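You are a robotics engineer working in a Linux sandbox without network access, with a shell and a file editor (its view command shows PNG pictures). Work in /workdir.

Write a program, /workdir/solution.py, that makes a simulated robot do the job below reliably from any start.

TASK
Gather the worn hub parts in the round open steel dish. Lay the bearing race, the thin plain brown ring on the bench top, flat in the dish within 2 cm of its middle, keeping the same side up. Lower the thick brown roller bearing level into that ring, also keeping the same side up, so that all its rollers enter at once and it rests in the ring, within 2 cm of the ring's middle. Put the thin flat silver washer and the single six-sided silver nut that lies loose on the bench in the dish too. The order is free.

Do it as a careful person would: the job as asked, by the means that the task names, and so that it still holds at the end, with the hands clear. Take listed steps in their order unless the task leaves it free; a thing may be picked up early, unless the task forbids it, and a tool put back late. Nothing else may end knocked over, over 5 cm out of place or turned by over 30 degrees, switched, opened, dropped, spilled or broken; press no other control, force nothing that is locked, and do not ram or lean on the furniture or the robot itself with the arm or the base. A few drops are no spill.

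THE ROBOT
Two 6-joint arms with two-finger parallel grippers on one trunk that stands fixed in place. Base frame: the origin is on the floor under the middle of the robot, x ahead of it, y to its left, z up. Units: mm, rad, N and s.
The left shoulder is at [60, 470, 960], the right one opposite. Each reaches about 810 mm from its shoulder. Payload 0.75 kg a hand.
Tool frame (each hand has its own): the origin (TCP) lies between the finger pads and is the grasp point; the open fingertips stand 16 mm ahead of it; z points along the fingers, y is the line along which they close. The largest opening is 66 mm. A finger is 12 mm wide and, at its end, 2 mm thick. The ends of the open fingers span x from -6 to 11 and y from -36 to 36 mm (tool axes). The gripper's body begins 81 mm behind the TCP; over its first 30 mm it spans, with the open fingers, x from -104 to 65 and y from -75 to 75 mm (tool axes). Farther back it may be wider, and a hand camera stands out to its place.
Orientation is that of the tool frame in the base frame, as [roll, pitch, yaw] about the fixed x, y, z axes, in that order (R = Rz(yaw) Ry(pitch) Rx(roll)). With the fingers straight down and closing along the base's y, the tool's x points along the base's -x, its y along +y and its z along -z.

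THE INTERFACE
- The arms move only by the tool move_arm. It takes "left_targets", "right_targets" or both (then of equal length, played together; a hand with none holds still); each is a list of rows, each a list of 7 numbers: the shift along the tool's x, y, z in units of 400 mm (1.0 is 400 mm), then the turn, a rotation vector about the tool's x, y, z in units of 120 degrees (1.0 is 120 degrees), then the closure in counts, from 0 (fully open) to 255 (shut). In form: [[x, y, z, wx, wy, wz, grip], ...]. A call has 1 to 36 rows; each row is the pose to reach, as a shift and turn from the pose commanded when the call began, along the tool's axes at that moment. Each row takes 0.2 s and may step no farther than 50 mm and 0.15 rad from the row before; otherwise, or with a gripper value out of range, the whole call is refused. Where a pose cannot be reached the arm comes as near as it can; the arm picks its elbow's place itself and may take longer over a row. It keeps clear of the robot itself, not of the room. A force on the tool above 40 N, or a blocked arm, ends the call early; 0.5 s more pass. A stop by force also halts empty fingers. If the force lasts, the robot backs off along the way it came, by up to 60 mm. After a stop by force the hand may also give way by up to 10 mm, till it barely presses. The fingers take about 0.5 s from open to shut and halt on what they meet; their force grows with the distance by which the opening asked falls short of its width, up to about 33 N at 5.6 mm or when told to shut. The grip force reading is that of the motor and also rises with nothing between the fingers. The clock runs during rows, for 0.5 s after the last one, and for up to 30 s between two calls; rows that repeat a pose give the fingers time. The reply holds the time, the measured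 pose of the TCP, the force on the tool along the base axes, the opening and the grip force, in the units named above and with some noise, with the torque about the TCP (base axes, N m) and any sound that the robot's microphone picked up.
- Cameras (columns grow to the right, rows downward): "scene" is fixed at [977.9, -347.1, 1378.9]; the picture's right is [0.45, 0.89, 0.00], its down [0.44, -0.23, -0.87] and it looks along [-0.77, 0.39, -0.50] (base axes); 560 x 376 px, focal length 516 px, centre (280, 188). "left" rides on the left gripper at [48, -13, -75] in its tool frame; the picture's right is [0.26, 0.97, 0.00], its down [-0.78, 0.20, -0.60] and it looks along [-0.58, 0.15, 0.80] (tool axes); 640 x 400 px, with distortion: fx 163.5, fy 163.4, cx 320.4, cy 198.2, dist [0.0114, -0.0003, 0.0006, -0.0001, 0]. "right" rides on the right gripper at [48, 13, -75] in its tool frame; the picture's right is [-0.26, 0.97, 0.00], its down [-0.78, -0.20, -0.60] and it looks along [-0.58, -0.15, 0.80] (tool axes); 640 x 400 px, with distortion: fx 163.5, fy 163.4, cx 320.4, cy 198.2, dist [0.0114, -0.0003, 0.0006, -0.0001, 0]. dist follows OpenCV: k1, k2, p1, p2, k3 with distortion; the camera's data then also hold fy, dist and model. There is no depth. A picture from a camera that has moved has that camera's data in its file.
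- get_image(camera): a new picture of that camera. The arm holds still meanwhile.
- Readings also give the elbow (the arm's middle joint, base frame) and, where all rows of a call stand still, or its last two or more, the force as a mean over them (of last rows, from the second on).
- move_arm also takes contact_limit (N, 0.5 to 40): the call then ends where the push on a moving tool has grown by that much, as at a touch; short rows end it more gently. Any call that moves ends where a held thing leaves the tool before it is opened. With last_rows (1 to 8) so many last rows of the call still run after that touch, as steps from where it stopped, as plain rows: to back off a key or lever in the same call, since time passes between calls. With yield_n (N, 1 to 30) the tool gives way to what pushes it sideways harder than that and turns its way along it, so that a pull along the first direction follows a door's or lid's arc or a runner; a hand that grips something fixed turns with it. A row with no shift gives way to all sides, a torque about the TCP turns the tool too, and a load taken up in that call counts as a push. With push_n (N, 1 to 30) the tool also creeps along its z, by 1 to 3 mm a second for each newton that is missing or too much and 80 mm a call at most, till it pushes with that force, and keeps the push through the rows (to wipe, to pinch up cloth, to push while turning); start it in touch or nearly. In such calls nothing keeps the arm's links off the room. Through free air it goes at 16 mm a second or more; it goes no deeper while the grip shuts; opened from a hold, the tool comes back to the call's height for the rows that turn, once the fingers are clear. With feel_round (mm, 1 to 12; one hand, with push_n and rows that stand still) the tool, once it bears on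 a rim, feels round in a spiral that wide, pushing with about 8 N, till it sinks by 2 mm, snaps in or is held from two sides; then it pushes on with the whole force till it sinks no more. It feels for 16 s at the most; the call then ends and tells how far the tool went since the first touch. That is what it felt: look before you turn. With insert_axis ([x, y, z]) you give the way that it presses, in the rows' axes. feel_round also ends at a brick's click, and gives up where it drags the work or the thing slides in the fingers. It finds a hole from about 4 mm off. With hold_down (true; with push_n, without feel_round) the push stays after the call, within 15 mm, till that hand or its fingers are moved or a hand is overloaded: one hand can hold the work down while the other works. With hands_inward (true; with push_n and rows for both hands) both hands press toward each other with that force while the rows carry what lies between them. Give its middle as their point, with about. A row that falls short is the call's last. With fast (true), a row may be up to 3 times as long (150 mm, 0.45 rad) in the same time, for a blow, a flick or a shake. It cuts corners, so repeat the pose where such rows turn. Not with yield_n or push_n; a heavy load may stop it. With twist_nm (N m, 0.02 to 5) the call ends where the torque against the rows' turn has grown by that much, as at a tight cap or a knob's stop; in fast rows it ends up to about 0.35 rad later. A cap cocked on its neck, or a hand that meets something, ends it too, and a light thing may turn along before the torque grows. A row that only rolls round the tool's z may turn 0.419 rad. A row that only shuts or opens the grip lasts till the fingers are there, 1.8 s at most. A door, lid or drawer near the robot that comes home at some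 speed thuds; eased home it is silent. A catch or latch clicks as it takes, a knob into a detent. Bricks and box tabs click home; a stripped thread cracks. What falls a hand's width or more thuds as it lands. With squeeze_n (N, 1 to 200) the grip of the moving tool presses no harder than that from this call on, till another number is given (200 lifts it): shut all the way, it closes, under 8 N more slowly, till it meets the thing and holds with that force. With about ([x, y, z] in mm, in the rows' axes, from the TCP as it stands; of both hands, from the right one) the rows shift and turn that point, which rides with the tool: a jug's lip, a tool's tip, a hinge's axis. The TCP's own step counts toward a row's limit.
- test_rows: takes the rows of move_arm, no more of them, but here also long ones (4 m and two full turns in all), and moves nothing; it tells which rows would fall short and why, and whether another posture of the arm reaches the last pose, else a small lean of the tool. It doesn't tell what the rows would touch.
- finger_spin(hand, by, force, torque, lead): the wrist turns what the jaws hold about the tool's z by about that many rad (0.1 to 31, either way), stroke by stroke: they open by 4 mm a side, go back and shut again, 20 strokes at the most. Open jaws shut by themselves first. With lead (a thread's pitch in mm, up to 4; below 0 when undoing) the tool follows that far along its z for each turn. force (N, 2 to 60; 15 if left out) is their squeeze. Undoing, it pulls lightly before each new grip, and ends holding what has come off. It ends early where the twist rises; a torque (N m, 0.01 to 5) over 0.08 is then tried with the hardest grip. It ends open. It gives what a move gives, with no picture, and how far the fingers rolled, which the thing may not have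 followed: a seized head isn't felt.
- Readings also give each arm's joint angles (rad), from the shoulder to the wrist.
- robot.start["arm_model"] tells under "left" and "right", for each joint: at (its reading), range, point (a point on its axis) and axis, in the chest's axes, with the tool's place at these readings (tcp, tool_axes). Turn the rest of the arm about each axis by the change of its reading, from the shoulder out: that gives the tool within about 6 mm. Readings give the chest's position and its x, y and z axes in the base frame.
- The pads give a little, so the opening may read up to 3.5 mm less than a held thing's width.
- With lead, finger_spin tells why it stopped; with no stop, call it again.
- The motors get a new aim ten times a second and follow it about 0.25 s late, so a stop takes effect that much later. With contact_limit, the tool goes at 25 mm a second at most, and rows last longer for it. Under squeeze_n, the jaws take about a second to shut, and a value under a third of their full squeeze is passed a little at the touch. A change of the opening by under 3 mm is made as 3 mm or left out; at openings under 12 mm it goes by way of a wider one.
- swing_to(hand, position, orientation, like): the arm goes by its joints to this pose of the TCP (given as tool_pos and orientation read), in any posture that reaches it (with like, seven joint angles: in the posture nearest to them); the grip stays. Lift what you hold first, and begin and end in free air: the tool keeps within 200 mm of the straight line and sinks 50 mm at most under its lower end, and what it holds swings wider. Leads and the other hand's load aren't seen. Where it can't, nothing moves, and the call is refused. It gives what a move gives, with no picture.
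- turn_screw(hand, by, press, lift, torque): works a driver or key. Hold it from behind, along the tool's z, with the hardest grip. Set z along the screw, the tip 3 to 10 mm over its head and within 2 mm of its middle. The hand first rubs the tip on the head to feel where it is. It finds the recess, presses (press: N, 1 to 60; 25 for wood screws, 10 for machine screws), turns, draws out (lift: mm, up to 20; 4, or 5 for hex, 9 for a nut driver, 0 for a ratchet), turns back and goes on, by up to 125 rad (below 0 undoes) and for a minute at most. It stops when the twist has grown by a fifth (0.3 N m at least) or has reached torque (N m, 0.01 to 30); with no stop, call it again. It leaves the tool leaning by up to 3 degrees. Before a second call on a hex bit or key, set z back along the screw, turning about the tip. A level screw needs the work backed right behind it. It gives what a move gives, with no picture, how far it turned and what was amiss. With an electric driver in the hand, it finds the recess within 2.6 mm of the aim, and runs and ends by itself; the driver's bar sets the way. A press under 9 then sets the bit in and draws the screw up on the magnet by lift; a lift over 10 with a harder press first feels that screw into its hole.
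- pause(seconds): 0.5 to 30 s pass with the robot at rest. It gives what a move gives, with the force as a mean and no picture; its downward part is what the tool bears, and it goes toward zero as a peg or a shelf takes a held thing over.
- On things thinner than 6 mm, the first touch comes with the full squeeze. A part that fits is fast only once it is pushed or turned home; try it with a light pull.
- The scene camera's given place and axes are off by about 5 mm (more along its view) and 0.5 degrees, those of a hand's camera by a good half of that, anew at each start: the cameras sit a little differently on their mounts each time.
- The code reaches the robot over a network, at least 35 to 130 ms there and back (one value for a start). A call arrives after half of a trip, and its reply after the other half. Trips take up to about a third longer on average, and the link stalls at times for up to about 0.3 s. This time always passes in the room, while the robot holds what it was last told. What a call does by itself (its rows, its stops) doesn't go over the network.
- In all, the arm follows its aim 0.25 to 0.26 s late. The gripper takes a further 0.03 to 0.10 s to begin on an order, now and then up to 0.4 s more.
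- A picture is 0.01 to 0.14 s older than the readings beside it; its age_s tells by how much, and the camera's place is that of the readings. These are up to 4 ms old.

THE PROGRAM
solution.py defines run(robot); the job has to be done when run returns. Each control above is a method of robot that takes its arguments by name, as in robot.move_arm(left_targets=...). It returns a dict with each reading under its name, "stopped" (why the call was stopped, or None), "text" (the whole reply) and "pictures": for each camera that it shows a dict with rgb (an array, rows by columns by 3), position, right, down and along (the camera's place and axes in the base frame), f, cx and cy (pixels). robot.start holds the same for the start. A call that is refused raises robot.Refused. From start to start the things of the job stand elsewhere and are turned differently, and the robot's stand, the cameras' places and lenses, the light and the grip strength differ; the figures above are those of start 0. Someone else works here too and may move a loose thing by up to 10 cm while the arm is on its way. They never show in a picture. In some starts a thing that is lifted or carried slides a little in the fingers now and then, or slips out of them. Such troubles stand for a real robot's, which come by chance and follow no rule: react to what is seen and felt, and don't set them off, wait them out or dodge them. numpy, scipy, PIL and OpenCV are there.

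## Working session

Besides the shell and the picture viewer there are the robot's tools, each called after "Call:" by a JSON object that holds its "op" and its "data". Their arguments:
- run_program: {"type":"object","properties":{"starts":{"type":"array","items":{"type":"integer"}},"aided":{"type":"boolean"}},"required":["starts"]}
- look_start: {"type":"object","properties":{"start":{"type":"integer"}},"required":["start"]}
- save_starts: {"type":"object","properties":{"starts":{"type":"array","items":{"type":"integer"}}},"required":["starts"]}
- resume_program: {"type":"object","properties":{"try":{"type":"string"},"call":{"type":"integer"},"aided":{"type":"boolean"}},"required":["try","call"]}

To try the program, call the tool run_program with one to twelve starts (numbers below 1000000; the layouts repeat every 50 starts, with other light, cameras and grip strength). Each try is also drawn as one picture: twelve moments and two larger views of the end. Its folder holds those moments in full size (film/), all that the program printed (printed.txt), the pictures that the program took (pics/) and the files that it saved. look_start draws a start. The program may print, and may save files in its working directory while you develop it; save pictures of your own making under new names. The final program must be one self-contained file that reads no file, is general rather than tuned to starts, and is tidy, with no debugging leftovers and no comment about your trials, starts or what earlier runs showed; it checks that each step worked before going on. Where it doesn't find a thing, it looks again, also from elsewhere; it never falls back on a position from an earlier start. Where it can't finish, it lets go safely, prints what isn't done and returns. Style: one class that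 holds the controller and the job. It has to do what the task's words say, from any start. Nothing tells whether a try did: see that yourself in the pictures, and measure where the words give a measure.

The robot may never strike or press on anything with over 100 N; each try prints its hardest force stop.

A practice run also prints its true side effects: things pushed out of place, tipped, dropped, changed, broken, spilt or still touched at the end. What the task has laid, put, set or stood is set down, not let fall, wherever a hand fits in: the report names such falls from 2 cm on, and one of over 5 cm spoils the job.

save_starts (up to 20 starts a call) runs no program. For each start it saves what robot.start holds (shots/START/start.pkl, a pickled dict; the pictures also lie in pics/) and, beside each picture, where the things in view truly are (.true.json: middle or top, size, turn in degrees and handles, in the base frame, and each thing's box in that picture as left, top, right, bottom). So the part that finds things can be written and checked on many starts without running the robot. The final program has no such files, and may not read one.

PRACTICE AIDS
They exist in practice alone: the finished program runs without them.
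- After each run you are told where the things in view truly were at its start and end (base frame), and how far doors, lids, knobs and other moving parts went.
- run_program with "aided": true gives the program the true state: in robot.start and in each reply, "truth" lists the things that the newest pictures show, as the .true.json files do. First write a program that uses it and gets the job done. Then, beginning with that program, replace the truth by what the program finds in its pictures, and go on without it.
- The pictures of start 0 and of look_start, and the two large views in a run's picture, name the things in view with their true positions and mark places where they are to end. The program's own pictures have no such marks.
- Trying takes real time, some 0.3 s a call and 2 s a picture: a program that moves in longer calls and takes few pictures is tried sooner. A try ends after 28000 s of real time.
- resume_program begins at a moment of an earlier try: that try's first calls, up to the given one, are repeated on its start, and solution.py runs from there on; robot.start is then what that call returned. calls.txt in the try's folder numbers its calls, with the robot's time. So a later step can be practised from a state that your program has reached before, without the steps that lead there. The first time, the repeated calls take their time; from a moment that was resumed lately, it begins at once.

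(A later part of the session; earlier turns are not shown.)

```bash
cd /workdir && sed -n 520,1100p core.py
```

```text
                moved &= np.abs(now - start) > 0.004
                arm.lags[side] += 0.4 * moved * np.clip(now - arm.aim - lags[side], -0.015, 0.015)
        return done

    def follow(self, hand, poses, step=20.0, **options):
        """Move through true poses on straight lines."""
        arm, (p0, R0), path = self.arms[hand], self.pose(hand), [self.angles(hand)]
        for p1, R1 in poses:
            swing = turn_of(R0.T @ R1)
            count = int(max(np.linalg.norm(p1 - p0) / step, np.linalg.norm(swing) / 0.09)) + 1
            for share in np.arange(1, count + 1) / count:
                R = R0 @ turn(swing * share) @ arm.twist.T
                path.append(inverse(arm, p0 + (p1 - p0) * share - arm.shift, R, path[-1]))
            p0, R0 = p1, R1
        return self.drive(hand, path[1:], **options)

    def nudge(self, hand, p, R, **options):
        """Correct a small miss, sparing the stiff shoulder at the cost of a slight turn."""
        (now, axes), angles = self.pose(hand), self.angles(hand)
        scale = np.array([1, 1, 1, 90, 90, 90.0])
        jacobian = forward(self.arms[hand], angles)[2] * scale[:, None]
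        miss = np.r_[p - now, turn_of(R @ axes.T)] * scale
        for damping in ([25, 1e9, 25, 25, 25, 25], [25, 4000, 25, 25, 25, 25]):
            step = np.linalg.solve(jacobian.T @ jacobian + np.diag(damping), jacobian.T @ miss)
            if np.linalg.norm(jacobian @ step - miss) < 1.8:
                break
        return self.drive(hand, [angles + step], **options)

    def settle(self, hand, p, R, across=1.0, upright=2.0, tries=5):
        """Move to a true pose in free air and correct until the readings agree."""
        for attempt in range(tries + 1):
            now, axes = self.pose(hand)
            miss, askew = now - p, np.linalg.norm(turn_of(R.T @ axes))
            if np.linalg.norm(miss[:2]) < across and abs(miss[2]) < upright and askew < 0.025:
                return True
            if attempt == tries:
                return False
            if np.linalg.norm(miss) > 9 or askew > 0.05:
                self.follow(hand, [(p, R)], step=12.0)
            else:
                self.nudge(hand, p, R)

    def set_fingers(self, hand, width, **options):
        arm = self.arms[hand]
        arm.closure = int(round(255 * (1 - np.clip(width / OPEN, 0, 1))))
        self.play(hand, [arm.aim] * 3, **options)

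    # ---- seeing ----

    def snap(self, camera):
        """Take a picture and give it as a view at the pose that the readings suggest."""
        picture = self.robot.get_image(camera=camera)["pictures"][camera]
        R = turn(turn_of(np.column_stack([picture[k] for k in ("right", "down", "along")])))
        view = SimpleNamespace(
            camera=camera, rgb=picture["rgb"], field=edge_field(picture["rgb"]),
            p=np.array(picture["position"], float), R=R,
            fx=picture["f"], fy=picture.get("fy", picture["f"]),
            cx=picture["cx"] - 0.5, cy=picture["cy"] - 0.5,
            dist=[float(k) for k in picture.get("dist", [0] * 5)],
            mask=np.full(picture["rgb"].shape[:2], 255, np.uint8),
            shared_doubt=np.repeat([6.0, 0.01], 3), own_doubt=np.repeat([0.1, 1e-4], 3))
        if camera in HANDS:
            arm = self.arms[camera]
            place, axes = arm.mount
            view.width = self.width(camera)
            view.tool = self.reading(camera)[0], R @ axes.T
            tool_axes = view.tool[1] @ arm.twist
            view.p, view.R = view.tool[0] + arm.shift + tool_axes @ place, tool_axes @ axes
            view.shared_doubt = np.repeat([0.0, 0.0] if arm.calibrated else [6.0, 0.07], 3)
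            view.own_doubt = np.repeat([1.5, 0.012], 3)
            self.mask_fingers(view, 4 if arm.calibrated else 12)
        view.guess = view.p.copy(), view.R.copy()
        return view

    def mask_fingers(self, view, margin):
        place, axes = self.arms[view.camera].mount
        view.mask[:] = 255
        for side in (-1, 1):
            outline = pixels(view, (on_finger(FINGER_HULL, side, view.width) - place) @ axes)
            cv2.fillConvexPoly(view.mask, cv2.convexHull(outline.round().astype(np.int32)), 0)
        view.mask[int(view.cy + view.fy * 0.7):] = 0
        view.mask = cv2.erode(view.mask, np.ones((2 * margin + 1, 2 * margin + 1), np.uint8))

    def register(self, view):
        """Fix the view's true pose by the bench grain that earlier views show too."""
        links = []
        for coarse in (True, False, False):
            flatten(view)
            overlap = [(np.minimum(view.detail, key.detail) ** 2).sum() for key in self.keys]
            nearest = [self.keys[k] for k in np.argsort(overlap)[::-1][:3 if coarse else 4]]
            links = [link for link in (link_views(view, key, coarse) for key in nearest) if link]
            if links:
                adjust([view], links)
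        view.support = sum(len(link[0][1]) for link in links)
        if not links:
            view.p, view.R = view.guess
        return links

    def learn_pose(self, view):
        arm = self.arms[view.camera]
        place, axes = arm.mount
        tool_axes = view.R @ axes.T
        arm.shift = view.p - tool_axes @ place - view.tool[0]
        arm.twist = view.tool[1].T @ tool_axes

    def look(self, hand):
        view = self.snap(hand)
        self.register(view)
        self.learn_pose(view)
        if view.support > 150 and view.width > OPEN - 4:
            self.keys.append(view)
        return view

    def survey(self):
        """Picture the bench from above with both hands; gives the views."""
        views = [self.snap("scene")]
        for hand in HANDS:
            side = SIDE[hand]
            for x, z, lean in ((330, 1110, 3), (420, 1105, 12), (480, 1085, 26)):
                R = leaning(np.radians(-15 * side), np.radians(lean))
                self.follow(hand, [(np.array([x, 190.0 * side, z]), R)], step=28.0)
                views.append(self.snap(hand))
            self.park(hand)
        links, self.keys = [], views[:1]
        flatten(views[0])
        for hand in HANDS:
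            arm, own = self.arms[hand], [v for v in views if v.camera == hand]
            place, axes = arm.mount
            arm.mount = fit_mount(own, place, axes), axes
            for view in own:
                view.p = view.p + view.R @ axes.T @ (arm.mount[0] - place)
                view.guess = view.p.copy(), view.R.copy()
                self.mask_fingers(view, 4)
                links += self.register(view)
                self.keys.append(view)
        adjust(views, links)
        for view in views:
            flatten(view)
            if view.camera in HANDS:
                self.learn_pose(view)
                self.arms[view.camera].calibrated = True
        return views

    def park(self, hand):
        p, R = self.pose(hand)
        home = np.array([330.0, 400.0 * SIDE[hand], 1100.0])
        self.follow(hand, [(home, leaning(np.radians(-15 * SIDE[hand]), 0.1))], step=28.0)

    def inside(self, name):
        return ({name, "dish"} <= set(self.poses) and name != "dish"
                and apart(self.poses[name].p, self.poses["dish"].p) < FLOOR_RADIUS)

    def resting_places(self, name, middle, reach):
        """A grid of places round a point where a thing's foot could stand."""
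        thing, reach = THINGS[name], np.broadcast_to(reach, 2)
        step = 1.0 if reach[0] < 15 else 1.6 if name in SMALL else 2.2
        feet = plane_grid(middle[:2] - reach, (2 * reach / step + 1).astype(int), step, BENCH)
        feet = feet.reshape(-1, 3).astype(float)
        for other, (p, _) in self.poses.items():
            distance, size = apart(feet, p), THINGS[other].radius
            if other == "dish" != name:
                feet[distance < FLOOR_RADIUS, 2] = FLOOR
                feet = feet[(distance < FLOOR_RADIUS + 6 - thing.radius) | (distance > size)]
            elif other != name and p[2] < BENCH + 5:
                feet = feet[distance > 0.7 * (size + thing.radius)]
        if name == "bearing" and "race" in self.poses:
            feet[apart(feet, self.poses["race"].p) < 6, 2] += SEAT
        for other, p in self.false_places:
            feet = feet[(apart(feet, p) > 8) | (other != name)]
        return feet

    def find(self, name, views, middle, reach, tumbled=False, bench_only=False):
        """Score and pose of a thing within reach of a point: level, or also tilted if tumbled."""
        thing, feet = THINGS[name], self.resting_places(name, middle, reach)
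        feet = feet[(feet[:, 2] < FLOOR) | (not bench_only)]
        options = [(LEVEL, feet, 0.0)]
        if tumbled:
            slopes = (15, 30) if name in SMALL else (7, 14, 21, 29, 38)
            for slope in np.radians(slopes + (90,) * (name == "nut")):
                options += [(turn(hinge * slope), feet + UP * thing.radius * np.sin(slope), 0.05)
                            for hinge in circle(min(int(6 + 25 * slope), 18))]
        score, pose = best_pose(thing, views, options)
        if pose is not None:
            score, pose = refine(thing, views, pose, loose=slope_of(pose) > 1)
            log("find", name, reach, score, pose.p, slope_of(pose))
        return score, pose

    def track(self, name, view, closely=False):
        """Look for a thing where it was, then round about; True if it is seen."""
        last = self.poses[name]
        score, pose = self.find(name, [view], last.p, 6, tumbled=closely)
        if score < CLEAR:
            far_score, far = self.find(name, [view], last.p, 125, bench_only=name in self.set_down)
            if far_score > max(CLEAR + 0.08 * (not closely), score + 0.1):
                score, pose = far_score, far
                self.set_down.discard(name)
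        if name == "dish" and score > FAINT and apart(pose.p, last.p) > 6:
            for other in filter(self.inside, ORDER):
                self.poses[other] = Pose(self.poses[other].p + pose.p - last.p, self.poses[other].R)
        if score > (FAINT if closely else CLEAR) and (closely or slope_of(last) < 1):
            self.poses[name] = pose
        return score > FAINT

    def track_all(self, view, target, held=None):
        """Bring all known things up to date; True if the target is seen."""
        seen = {name: self.track(name, view, closely=name == target != "dish")
                for name in THINGS if name in self.poses and name != held}
        return seen.get(target, False)

    def measure_grip(self, name, view, grip):
        """The grip as the hand's camera shows it; the part is then masked out of the view."""
        thing, tool = THINGS[name], self.pose(view.camera)
        R = tool.R @ grip.R.T
        part = Pose(tool.p - R @ grip.p, R)
        if name not in SMALL:
            steps = np.arange(-10.5, 11, 1.5)
            shifts = np.stack(np.meshgrid(steps, [-1.5, 0, 1.5], steps), -1).reshape(-1, 3)
            tops = part.p + R[:, 2] * thing.height + shifts @ R.T
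            options = []
            for roll in (-0.1, 0, 0.1):
                for pitch in np.arange(-4, 5) * 0.12:
                    tilt = R @ turn([roll, pitch, 0])
                    penalty = 0.008 * np.linalg.norm(shifts, axis=1) + 0.2 * np.hypot(roll, pitch)
                    options.append((tilt, tops - tilt[:, 2] * thing.height, penalty))
            score, seen = refine(thing, [view], best_pose(thing, [view], options)[1], loose=True)
            log("grip", name, score, R.T @ (seen.p - part.p), np.degrees(turn_of(R.T @ seen.R)))
            if score > CLEAR:
                part = seen
        rims = np.vstack([circle(24) * (thing.radius + 1.5) + UP * z for z in (0, thing.height)])
        outline = project(view, part.p + rims @ part.R.T).round().astype(np.int32)
        cv2.fillConvexPoly(view.mask, cv2.convexHull(outline), 0)
        return Pose(part.R.T @ (tool.p - part.p), part.R.T @ tool.R)

    def view_of(self, point, hand=None, skew=0.0, height=1040.0):
        """Look at a point of the bench from above, with the nearer hand if none is named."""
        hand = hand or min(HANDS, key=lambda h: apart(point, self.arms[h].shoulder))
        way = (point - self.arms[hand].shoulder)[:2]
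        lean = np.interp(np.linalg.norm(way), (450, 750), (0.05, 0.6))
        R = leaning(np.arctan2(way[1], way[0]) + skew, lean)
        self.travel(hand, Pose(np.r_[point[:2] - 110 * R[:2, 2] - 25 * way / np.linalg.norm(way), height], R))
        return self.look(hand)

    def hunt(self, name, around=None):
        """Look for a lost thing: round where it was, in the dish, then all over the bench."""
        self.poses.pop(name, None)
        self.set_down.discard(name)
        stations = [] if around is None else [(around, 110)]
        stations += [(self.poses["dish"].p, 110)] if "dish" in self.poses else []
        stations += [(np.array([x, y, BENCH]), 150) for y in (-60, -320, 180) for x in (330.0, 540.0)]
        for point, reach in stations:
            views = [self.view_of(point, skew=skew) for skew in (0.4, -0.4)]
            self.track_all(views[-1], None)
            score, pose = self.find(name, views, point, reach)
            if score < CLEAR + 0.15 and name != "dish":
                score, pose = self.find(name, views, point, reach, tumbled=True)
            if score > CLEAR - 0.05:
                self.poses[name] = pose
                return True
        return False

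    # ---- planning ----

    def goals(self, name):
        """Poses in the dish where the part may be set down, each with a cost."""
        if name == "bearing":
            return [(Pose(self.poses["race"].p + UP * SEAT, LEVEL), 0.0)]
        size, middle = THINGS[name].radius, np.r_[self.poses["dish"].p[:2], FLOOR]
        others = [(self.poses[n].p, THINGS[n].radius) for n in ORDER if n != name and self.inside(n)]
        if name == "race":
            rings = [(radius, 0, (radius / 9) ** 2) for radius in (1, 6, 10, 13)]
        else:
            rings = [(FLOOR_RADIUS - 4 - size - inset, lift, 0.6 * inset + 0.8 * lift)
                     for inset in (0, 3, 6) for lift in (0, 6, 12)]
        goals = []
        for radius, lift, cost in rings:
            for goal in middle + radius * circle(24):
                gap = min([apart(goal, p) - r - size for p, r in others] + [10])
                spread = max([apart(goal, p) for p, _ in others] + [0]) * (name in SMALL)
                if gap > 0:
                    goals.append((Pose(goal + UP * lift, LEVEL),
                                  cost + (spread / 40) ** 2 + ((10 - gap) / 3.5) ** 2))
        return sorted(goals, key=lambda goal: goal[1])

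    def spare_goals(self, name):
        """Places on the bench that parts were taken from, the better the nearer to both hands."""
        others = {n: pose for n, pose in self.poses.items() if n != name}
        return [(Pose(p, LEVEL), abs(p[1]) / 20) for p in self.free_places
                if clearance(p + circle(12) * THINGS[name].radius, others) > 12]

    def stance(self, hand, name, goals, grip, opening, rise):
        """The cheapest way for a hand with this grip to have the part at one of the goals."""
        arm, best = self.arms[hand], SimpleNamespace(cost=np.inf)
        points = hand_points(hand, THINGS[name].held[0], opening)
        others = {n: pose for n, pose in self.poses.items() if n != name}
        if name == "bearing" and goals and "race" in others:
            if apart(goals[0][0].p, others["race"].p) < 6:
                del others["race"]
        for goal, extra in goals:
            toward = np.arctan2(*(goal.p - arm.shoulder)[1::-1])
            for skew in SKEWS:
                cost = extra + 2.5 * skew ** 2 + 1.5 * np.arccos(-grip.R[2, 2])
                if cost >= best.cost:
                    break
                p, R = holding(goal, toward + skew, grip)
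                cost += max(strain(arm, p, R), strain(arm, p + UP * rise, R))
                cost += sum(6 for q, S in self.failed_stances
                            if apart(p, q) < 20 and np.linalg.norm(turn_of(R.T @ S)) < 0.3)
                if cost < best.cost:
                    gap = clearance(p + points @ R.T, others)
                    cost += (max(0, 9 - gap) / 2) ** 2 + TOO_TIGHT * (gap < 1.5)
                if cost < best.cost:
                    best = SimpleNamespace(cost=cost, hand=hand, goal=goal, grip=grip,
                                           heading=toward + skew, tool=Pose(p, R))
        return best

    def lying(self, name):
        """A part's pose for gripping; a nut on its side counts as upright."""
        p, R = self.poses[name]
        if slope_of(self.poses[name]) > 60:
            return Pose(p + R[:, 2] * THINGS[name].height / 2 - UP * THINGS[name].radius, LEVEL)
        return Pose(p, R)

    def plan(self, name, goals):
        """The cheapest pair of stances, at the part and at a goal, with its cost."""
        thing, best = THINGS[name], (np.inf, None, None)
        rise = 44 if self.inside(name) else 30
        for hand in HANDS:
            for side in thing.sides:
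                grips = [grip_on(thing, lean, side) for lean in LEANS]
                picks = [self.stance(hand, name, [(self.lying(name), 0)], grip, thing.opening, rise)
                         for grip in grips]
                if min(pick.cost for pick in picks) == np.inf:
                    continue
                puts = [self.stance(hand, name, goals, grip, thing.release, 40) for grip in grips]
                for lean, pick in zip(LEANS, picks):
                    for other_lean, put in zip(LEANS, puts):
                        cost = pick.cost + put.cost
                        if name == "washer":
                            cost += 4 * abs(lean - other_lean) + 8 * lean ** 2
                        if cost < best[0] and (name == "washer" or lean == other_lean):
                            best = cost, pick, put
        log("plan", name, best[0], best[1] and (best[1].hand, np.degrees(np.arccos([-best[1].grip.R[2, 2], -best[2].grip.R[2, 2]])), "%.1f %.1f" % (best[1].cost, best[2].cost)))
        return best

    # ---- handling ----

    def within_reach(self, hand, pose):
        """The pose, drawn in toward the shoulder as far as the arm needs."""
        arm = self.arms[hand]
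        wrist = pose.p - arm.hand_length * pose.R[:, 2] - arm.shoulder
        out, room = np.hypot(*wrist[:2]), np.sqrt(580 ** 2 - wrist[2] ** 2)
        return Pose(pose.p - np.r_[wrist[:2], 0] * max(0, 1 - room / out), pose.R)

    def travel(self, hand, pose):
        """Take an empty hand to a pose above everything, with the other one out of the way."""
        if self.active not in (None, hand):
            self.park(self.active)
        self.active = hand
        for _ in range(3):
            if self.follow(hand, [self.within_reach(hand, pose)], step=25.0):
                return

    def back_off(self, hand):
        """Draw the hand up and back from the work, and open it."""
        p, R = self.pose(hand)
        up = np.r_[p[:2], max(p[2], min(p[2] + 36, CARRY + 16))]
        away = self.within_reach(hand, Pose(up + UP * 14 - 60 * R[:, 2], R))
        if not self.follow(hand, [(up, R), away], step=12.0):
            self.follow(hand, [away], step=12.0)
        self.set_fingers(hand, OPEN)

    def holds(self, hand, name):
        least, most = THINGS[name].held
        return self.arms[hand].closure == 255 and least < self.width(hand) < most

    def undisturbed(self, before):
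        return all(apart(self.poses[name].p, pose.p) < 8 for name, pose in before.items())

    def pick(self, name, stance):
        """Close in on a part, looking at it twice, and grip it; True if it is held."""
        thing, hand, before = THINGS[name], stance.hand, dict(self.poses)
        p, R = stance.tool
        self.travel(hand, Pose(np.r_[p[:2], max(p[2] + 30, CARRY)] - 60 * R[:, 2], R))
        for close in (False, True):
            if close:
                self.settle(hand, p + UP * 28, R, across=2.5, upright=5)
            seen = self.track_all(self.look(hand), name)
            if not seen or not self.undisturbed(before):
                if close:
                    self.back_off(hand)
                if not seen:
                    self.hunt(name, around=self.poses[name].p)
                return False
            p, R = holding(self.lying(name), stance.heading, stance.grip)
        self.set_fingers(hand, thing.opening)
        above = p + UP * 4 * (name == "washer")
        self.follow(hand, [(above, R)], step=8.0)
        if self.pose(hand).p[2] < above[2] + 7:
            self.settle(hand, above, R, across=1.6, upright=1.8, tries=4)
            if name == "washer":
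                self.follow(hand, [(p - UP * 4, R)], step=3.0, free=False)
            self.set_fingers(hand, 0)
            log("closed", self.width(hand), self.reply[hand + "_grip_force"], self.pose(hand).p - p)
            if self.holds(hand, name):
                return True
            self.set_fingers(hand, thing.opening)
        self.failed_stances.append(Pose(p, R))
        self.back_off(hand)
        return False

    def carry(self, hand, stance):
        """Lift the held part and bring it over its goal, rising to clear the dish's rim."""
        (p, R), (end, end_R) = self.pose(hand), stance.tool
        top = end[2] - stance.goal.p[2] + CARRY
        low = np.r_[p[:2], max(p[2], top - CARRY + BENCH + 30)]
        over = np.r_[end[:2], top]
        share = max(0.0, 1 - 200 / (apart(over, p) + 1))
        between = np.r_[(p + share * (over - p))[:2], top], R @ turn(share * turn_of(R.T @ end_R))
        return self.follow(hand, [(low, R)] * (share > 0.1) + [between, (over, end_R)], step=15.0)

    def put(self, name, stance):
        """Carry the held part to its goal and set it down; False if it is lost on the way."""
        thing, hand, grip = THINGS[name], stance.hand, stance.grip
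        to_dish = stance.goal.p[2] > BENCH + 5
        for attempt in range(5):
            self.carry(hand, stance)
            for close in (False, True):
                if not self.holds(hand, name):
                    return False
                view, before = self.look(hand), dict(self.poses)
                grip = self.measure_grip(name, view, grip)
                sure = self.track_all(view, "dish")
                if to_dish and name == "bearing":
                    stance.goal = self.goals(name)[0][0]
                p, R = holding(stance.goal, stance.heading, grip)
                if not (self.undisturbed(before) and strain(self.arms[hand], p, R) < np.inf):
                    break
                if not close:
                    self.settle(hand, p + UP * (CARRY - stance.goal.p[2]), R, across=3.5, upright=8)
                    self.settle(hand, p + UP * (15 if name == "bearing" else 8), R, upright=3.5, across=1.6)
            else:
                if apart(self.pose(hand).p, p) > 2.5:
                    self.settle(hand, np.r_[p[:2], self.pose(hand).p[2]], R, upright=3.5, across=1.6)
                self.follow(hand, [(p - UP * 2.5, R)], step=4.0, free=False)
                log("down", self.pose(hand).p - p)
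                if not self.holds(hand, name):
                    return False
                self.set_fingers(hand, max(thing.release, self.width(hand) + 5))
                self.poses[name] = Pose(np.r_[stance.goal.p[:2], min(stance.goal.p[2], FLOOR)], LEVEL)
                return True
            again = self.stance(hand, name, self.goals(name), grip, thing.release, 40)
            to_dish = again.cost < TOO_TIGHT and attempt < 3
            if not to_dish:
                again = self.stance(hand, name, self.spare_goals(name), grip, thing.release, 40)
            stance = again if again.cost < np.inf else stance
        return False

    def move(self, name):
        """One try at taking a part to its place, or to where the other hand can take it."""
        cost, pick, put = self.plan(name, self.goals(name))
        if cost > TOO_TIGHT and name in SMALL and self.inside(name) and not self.in_way(name):
            self.set_down.add(name)
            return
        if cost > TOO_TIGHT and not self.inside(name):
            relay = self.plan(name, self.spare_goals(name))
            if relay[0] < TOO_TIGHT and apart(relay[2].goal.p, self.poses[name].p) > 30:
                cost, pick, put = relay
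        if pick is None or not self.pick(name, pick):
            return
        if not self.inside(name):
            self.free_places.append(np.r_[self.poses[name].p[:2], BENCH])
        del self.poses[name]
        self.set_down.discard(name)
        placed = self.put(name, put)
        tool = self.pose(pick.hand)
        last = tool.p - tool.R @ put.grip.R.T @ put.grip.p
        self.back_off(pick.hand)
        if placed and self.track_all(self.look(pick.hand), name):
            if self.inside(name):
                self.set_down.add(name)
        elif self.hunt(name, around=last) and placed and self.inside(name):
            self.set_down.add(name)

    def in_way(self, name):
        """Whether a small part in the dish leaves the race no room."""
        return not self.inside("race") and not any(cost < 8 for _, cost in self.goals("race"))

    def in_place(self, name):
        if not (self.inside(name) and name in self.set_down):
            return False
        pose = self.poses[name]
        if name == "race":
            most = 19.5 if self.inside("bearing") else 16.5
            return slope_of(pose) < 4 and apart(pose.p, self.poses["dish"].p) < most
        if name == "bearing":
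            return (self.in_place("race") and slope_of(pose) < 5
                    and apart(pose.p, self.poses["race"].p) < 4)
        return not self.in_way(name)

    def run(self):
        views = self.survey()
        for name in THINGS:
            score, pose = self.find(name, views, WORK_MIDDLE, WORK_REACH, bench_only=True)
            if score > CLEAR - 0.1:
                self.poses[name] = pose
        tries = Counter()
        while "dish" in self.poses or self.hunt("dish"):
            due = [name for name in ORDER if not self.in_place(name) and tries[name] < 8
                   and (name != "bearing" or self.in_place("race"))]
            if not due:
                break
            name = due[0]
            tries[name] += 1
            log("=====", name, tries[name])
            if name in self.poses:
                self.move(name)
            elif not self.hunt(name):
                tries[name] += 3
        if self.active:
            self.park(self.active)
        missing = [name for name in ORDER if not self.in_place(name)]
        print("Not in place: " + ", ".join(missing) if missing else "All parts are in the dish.")
```

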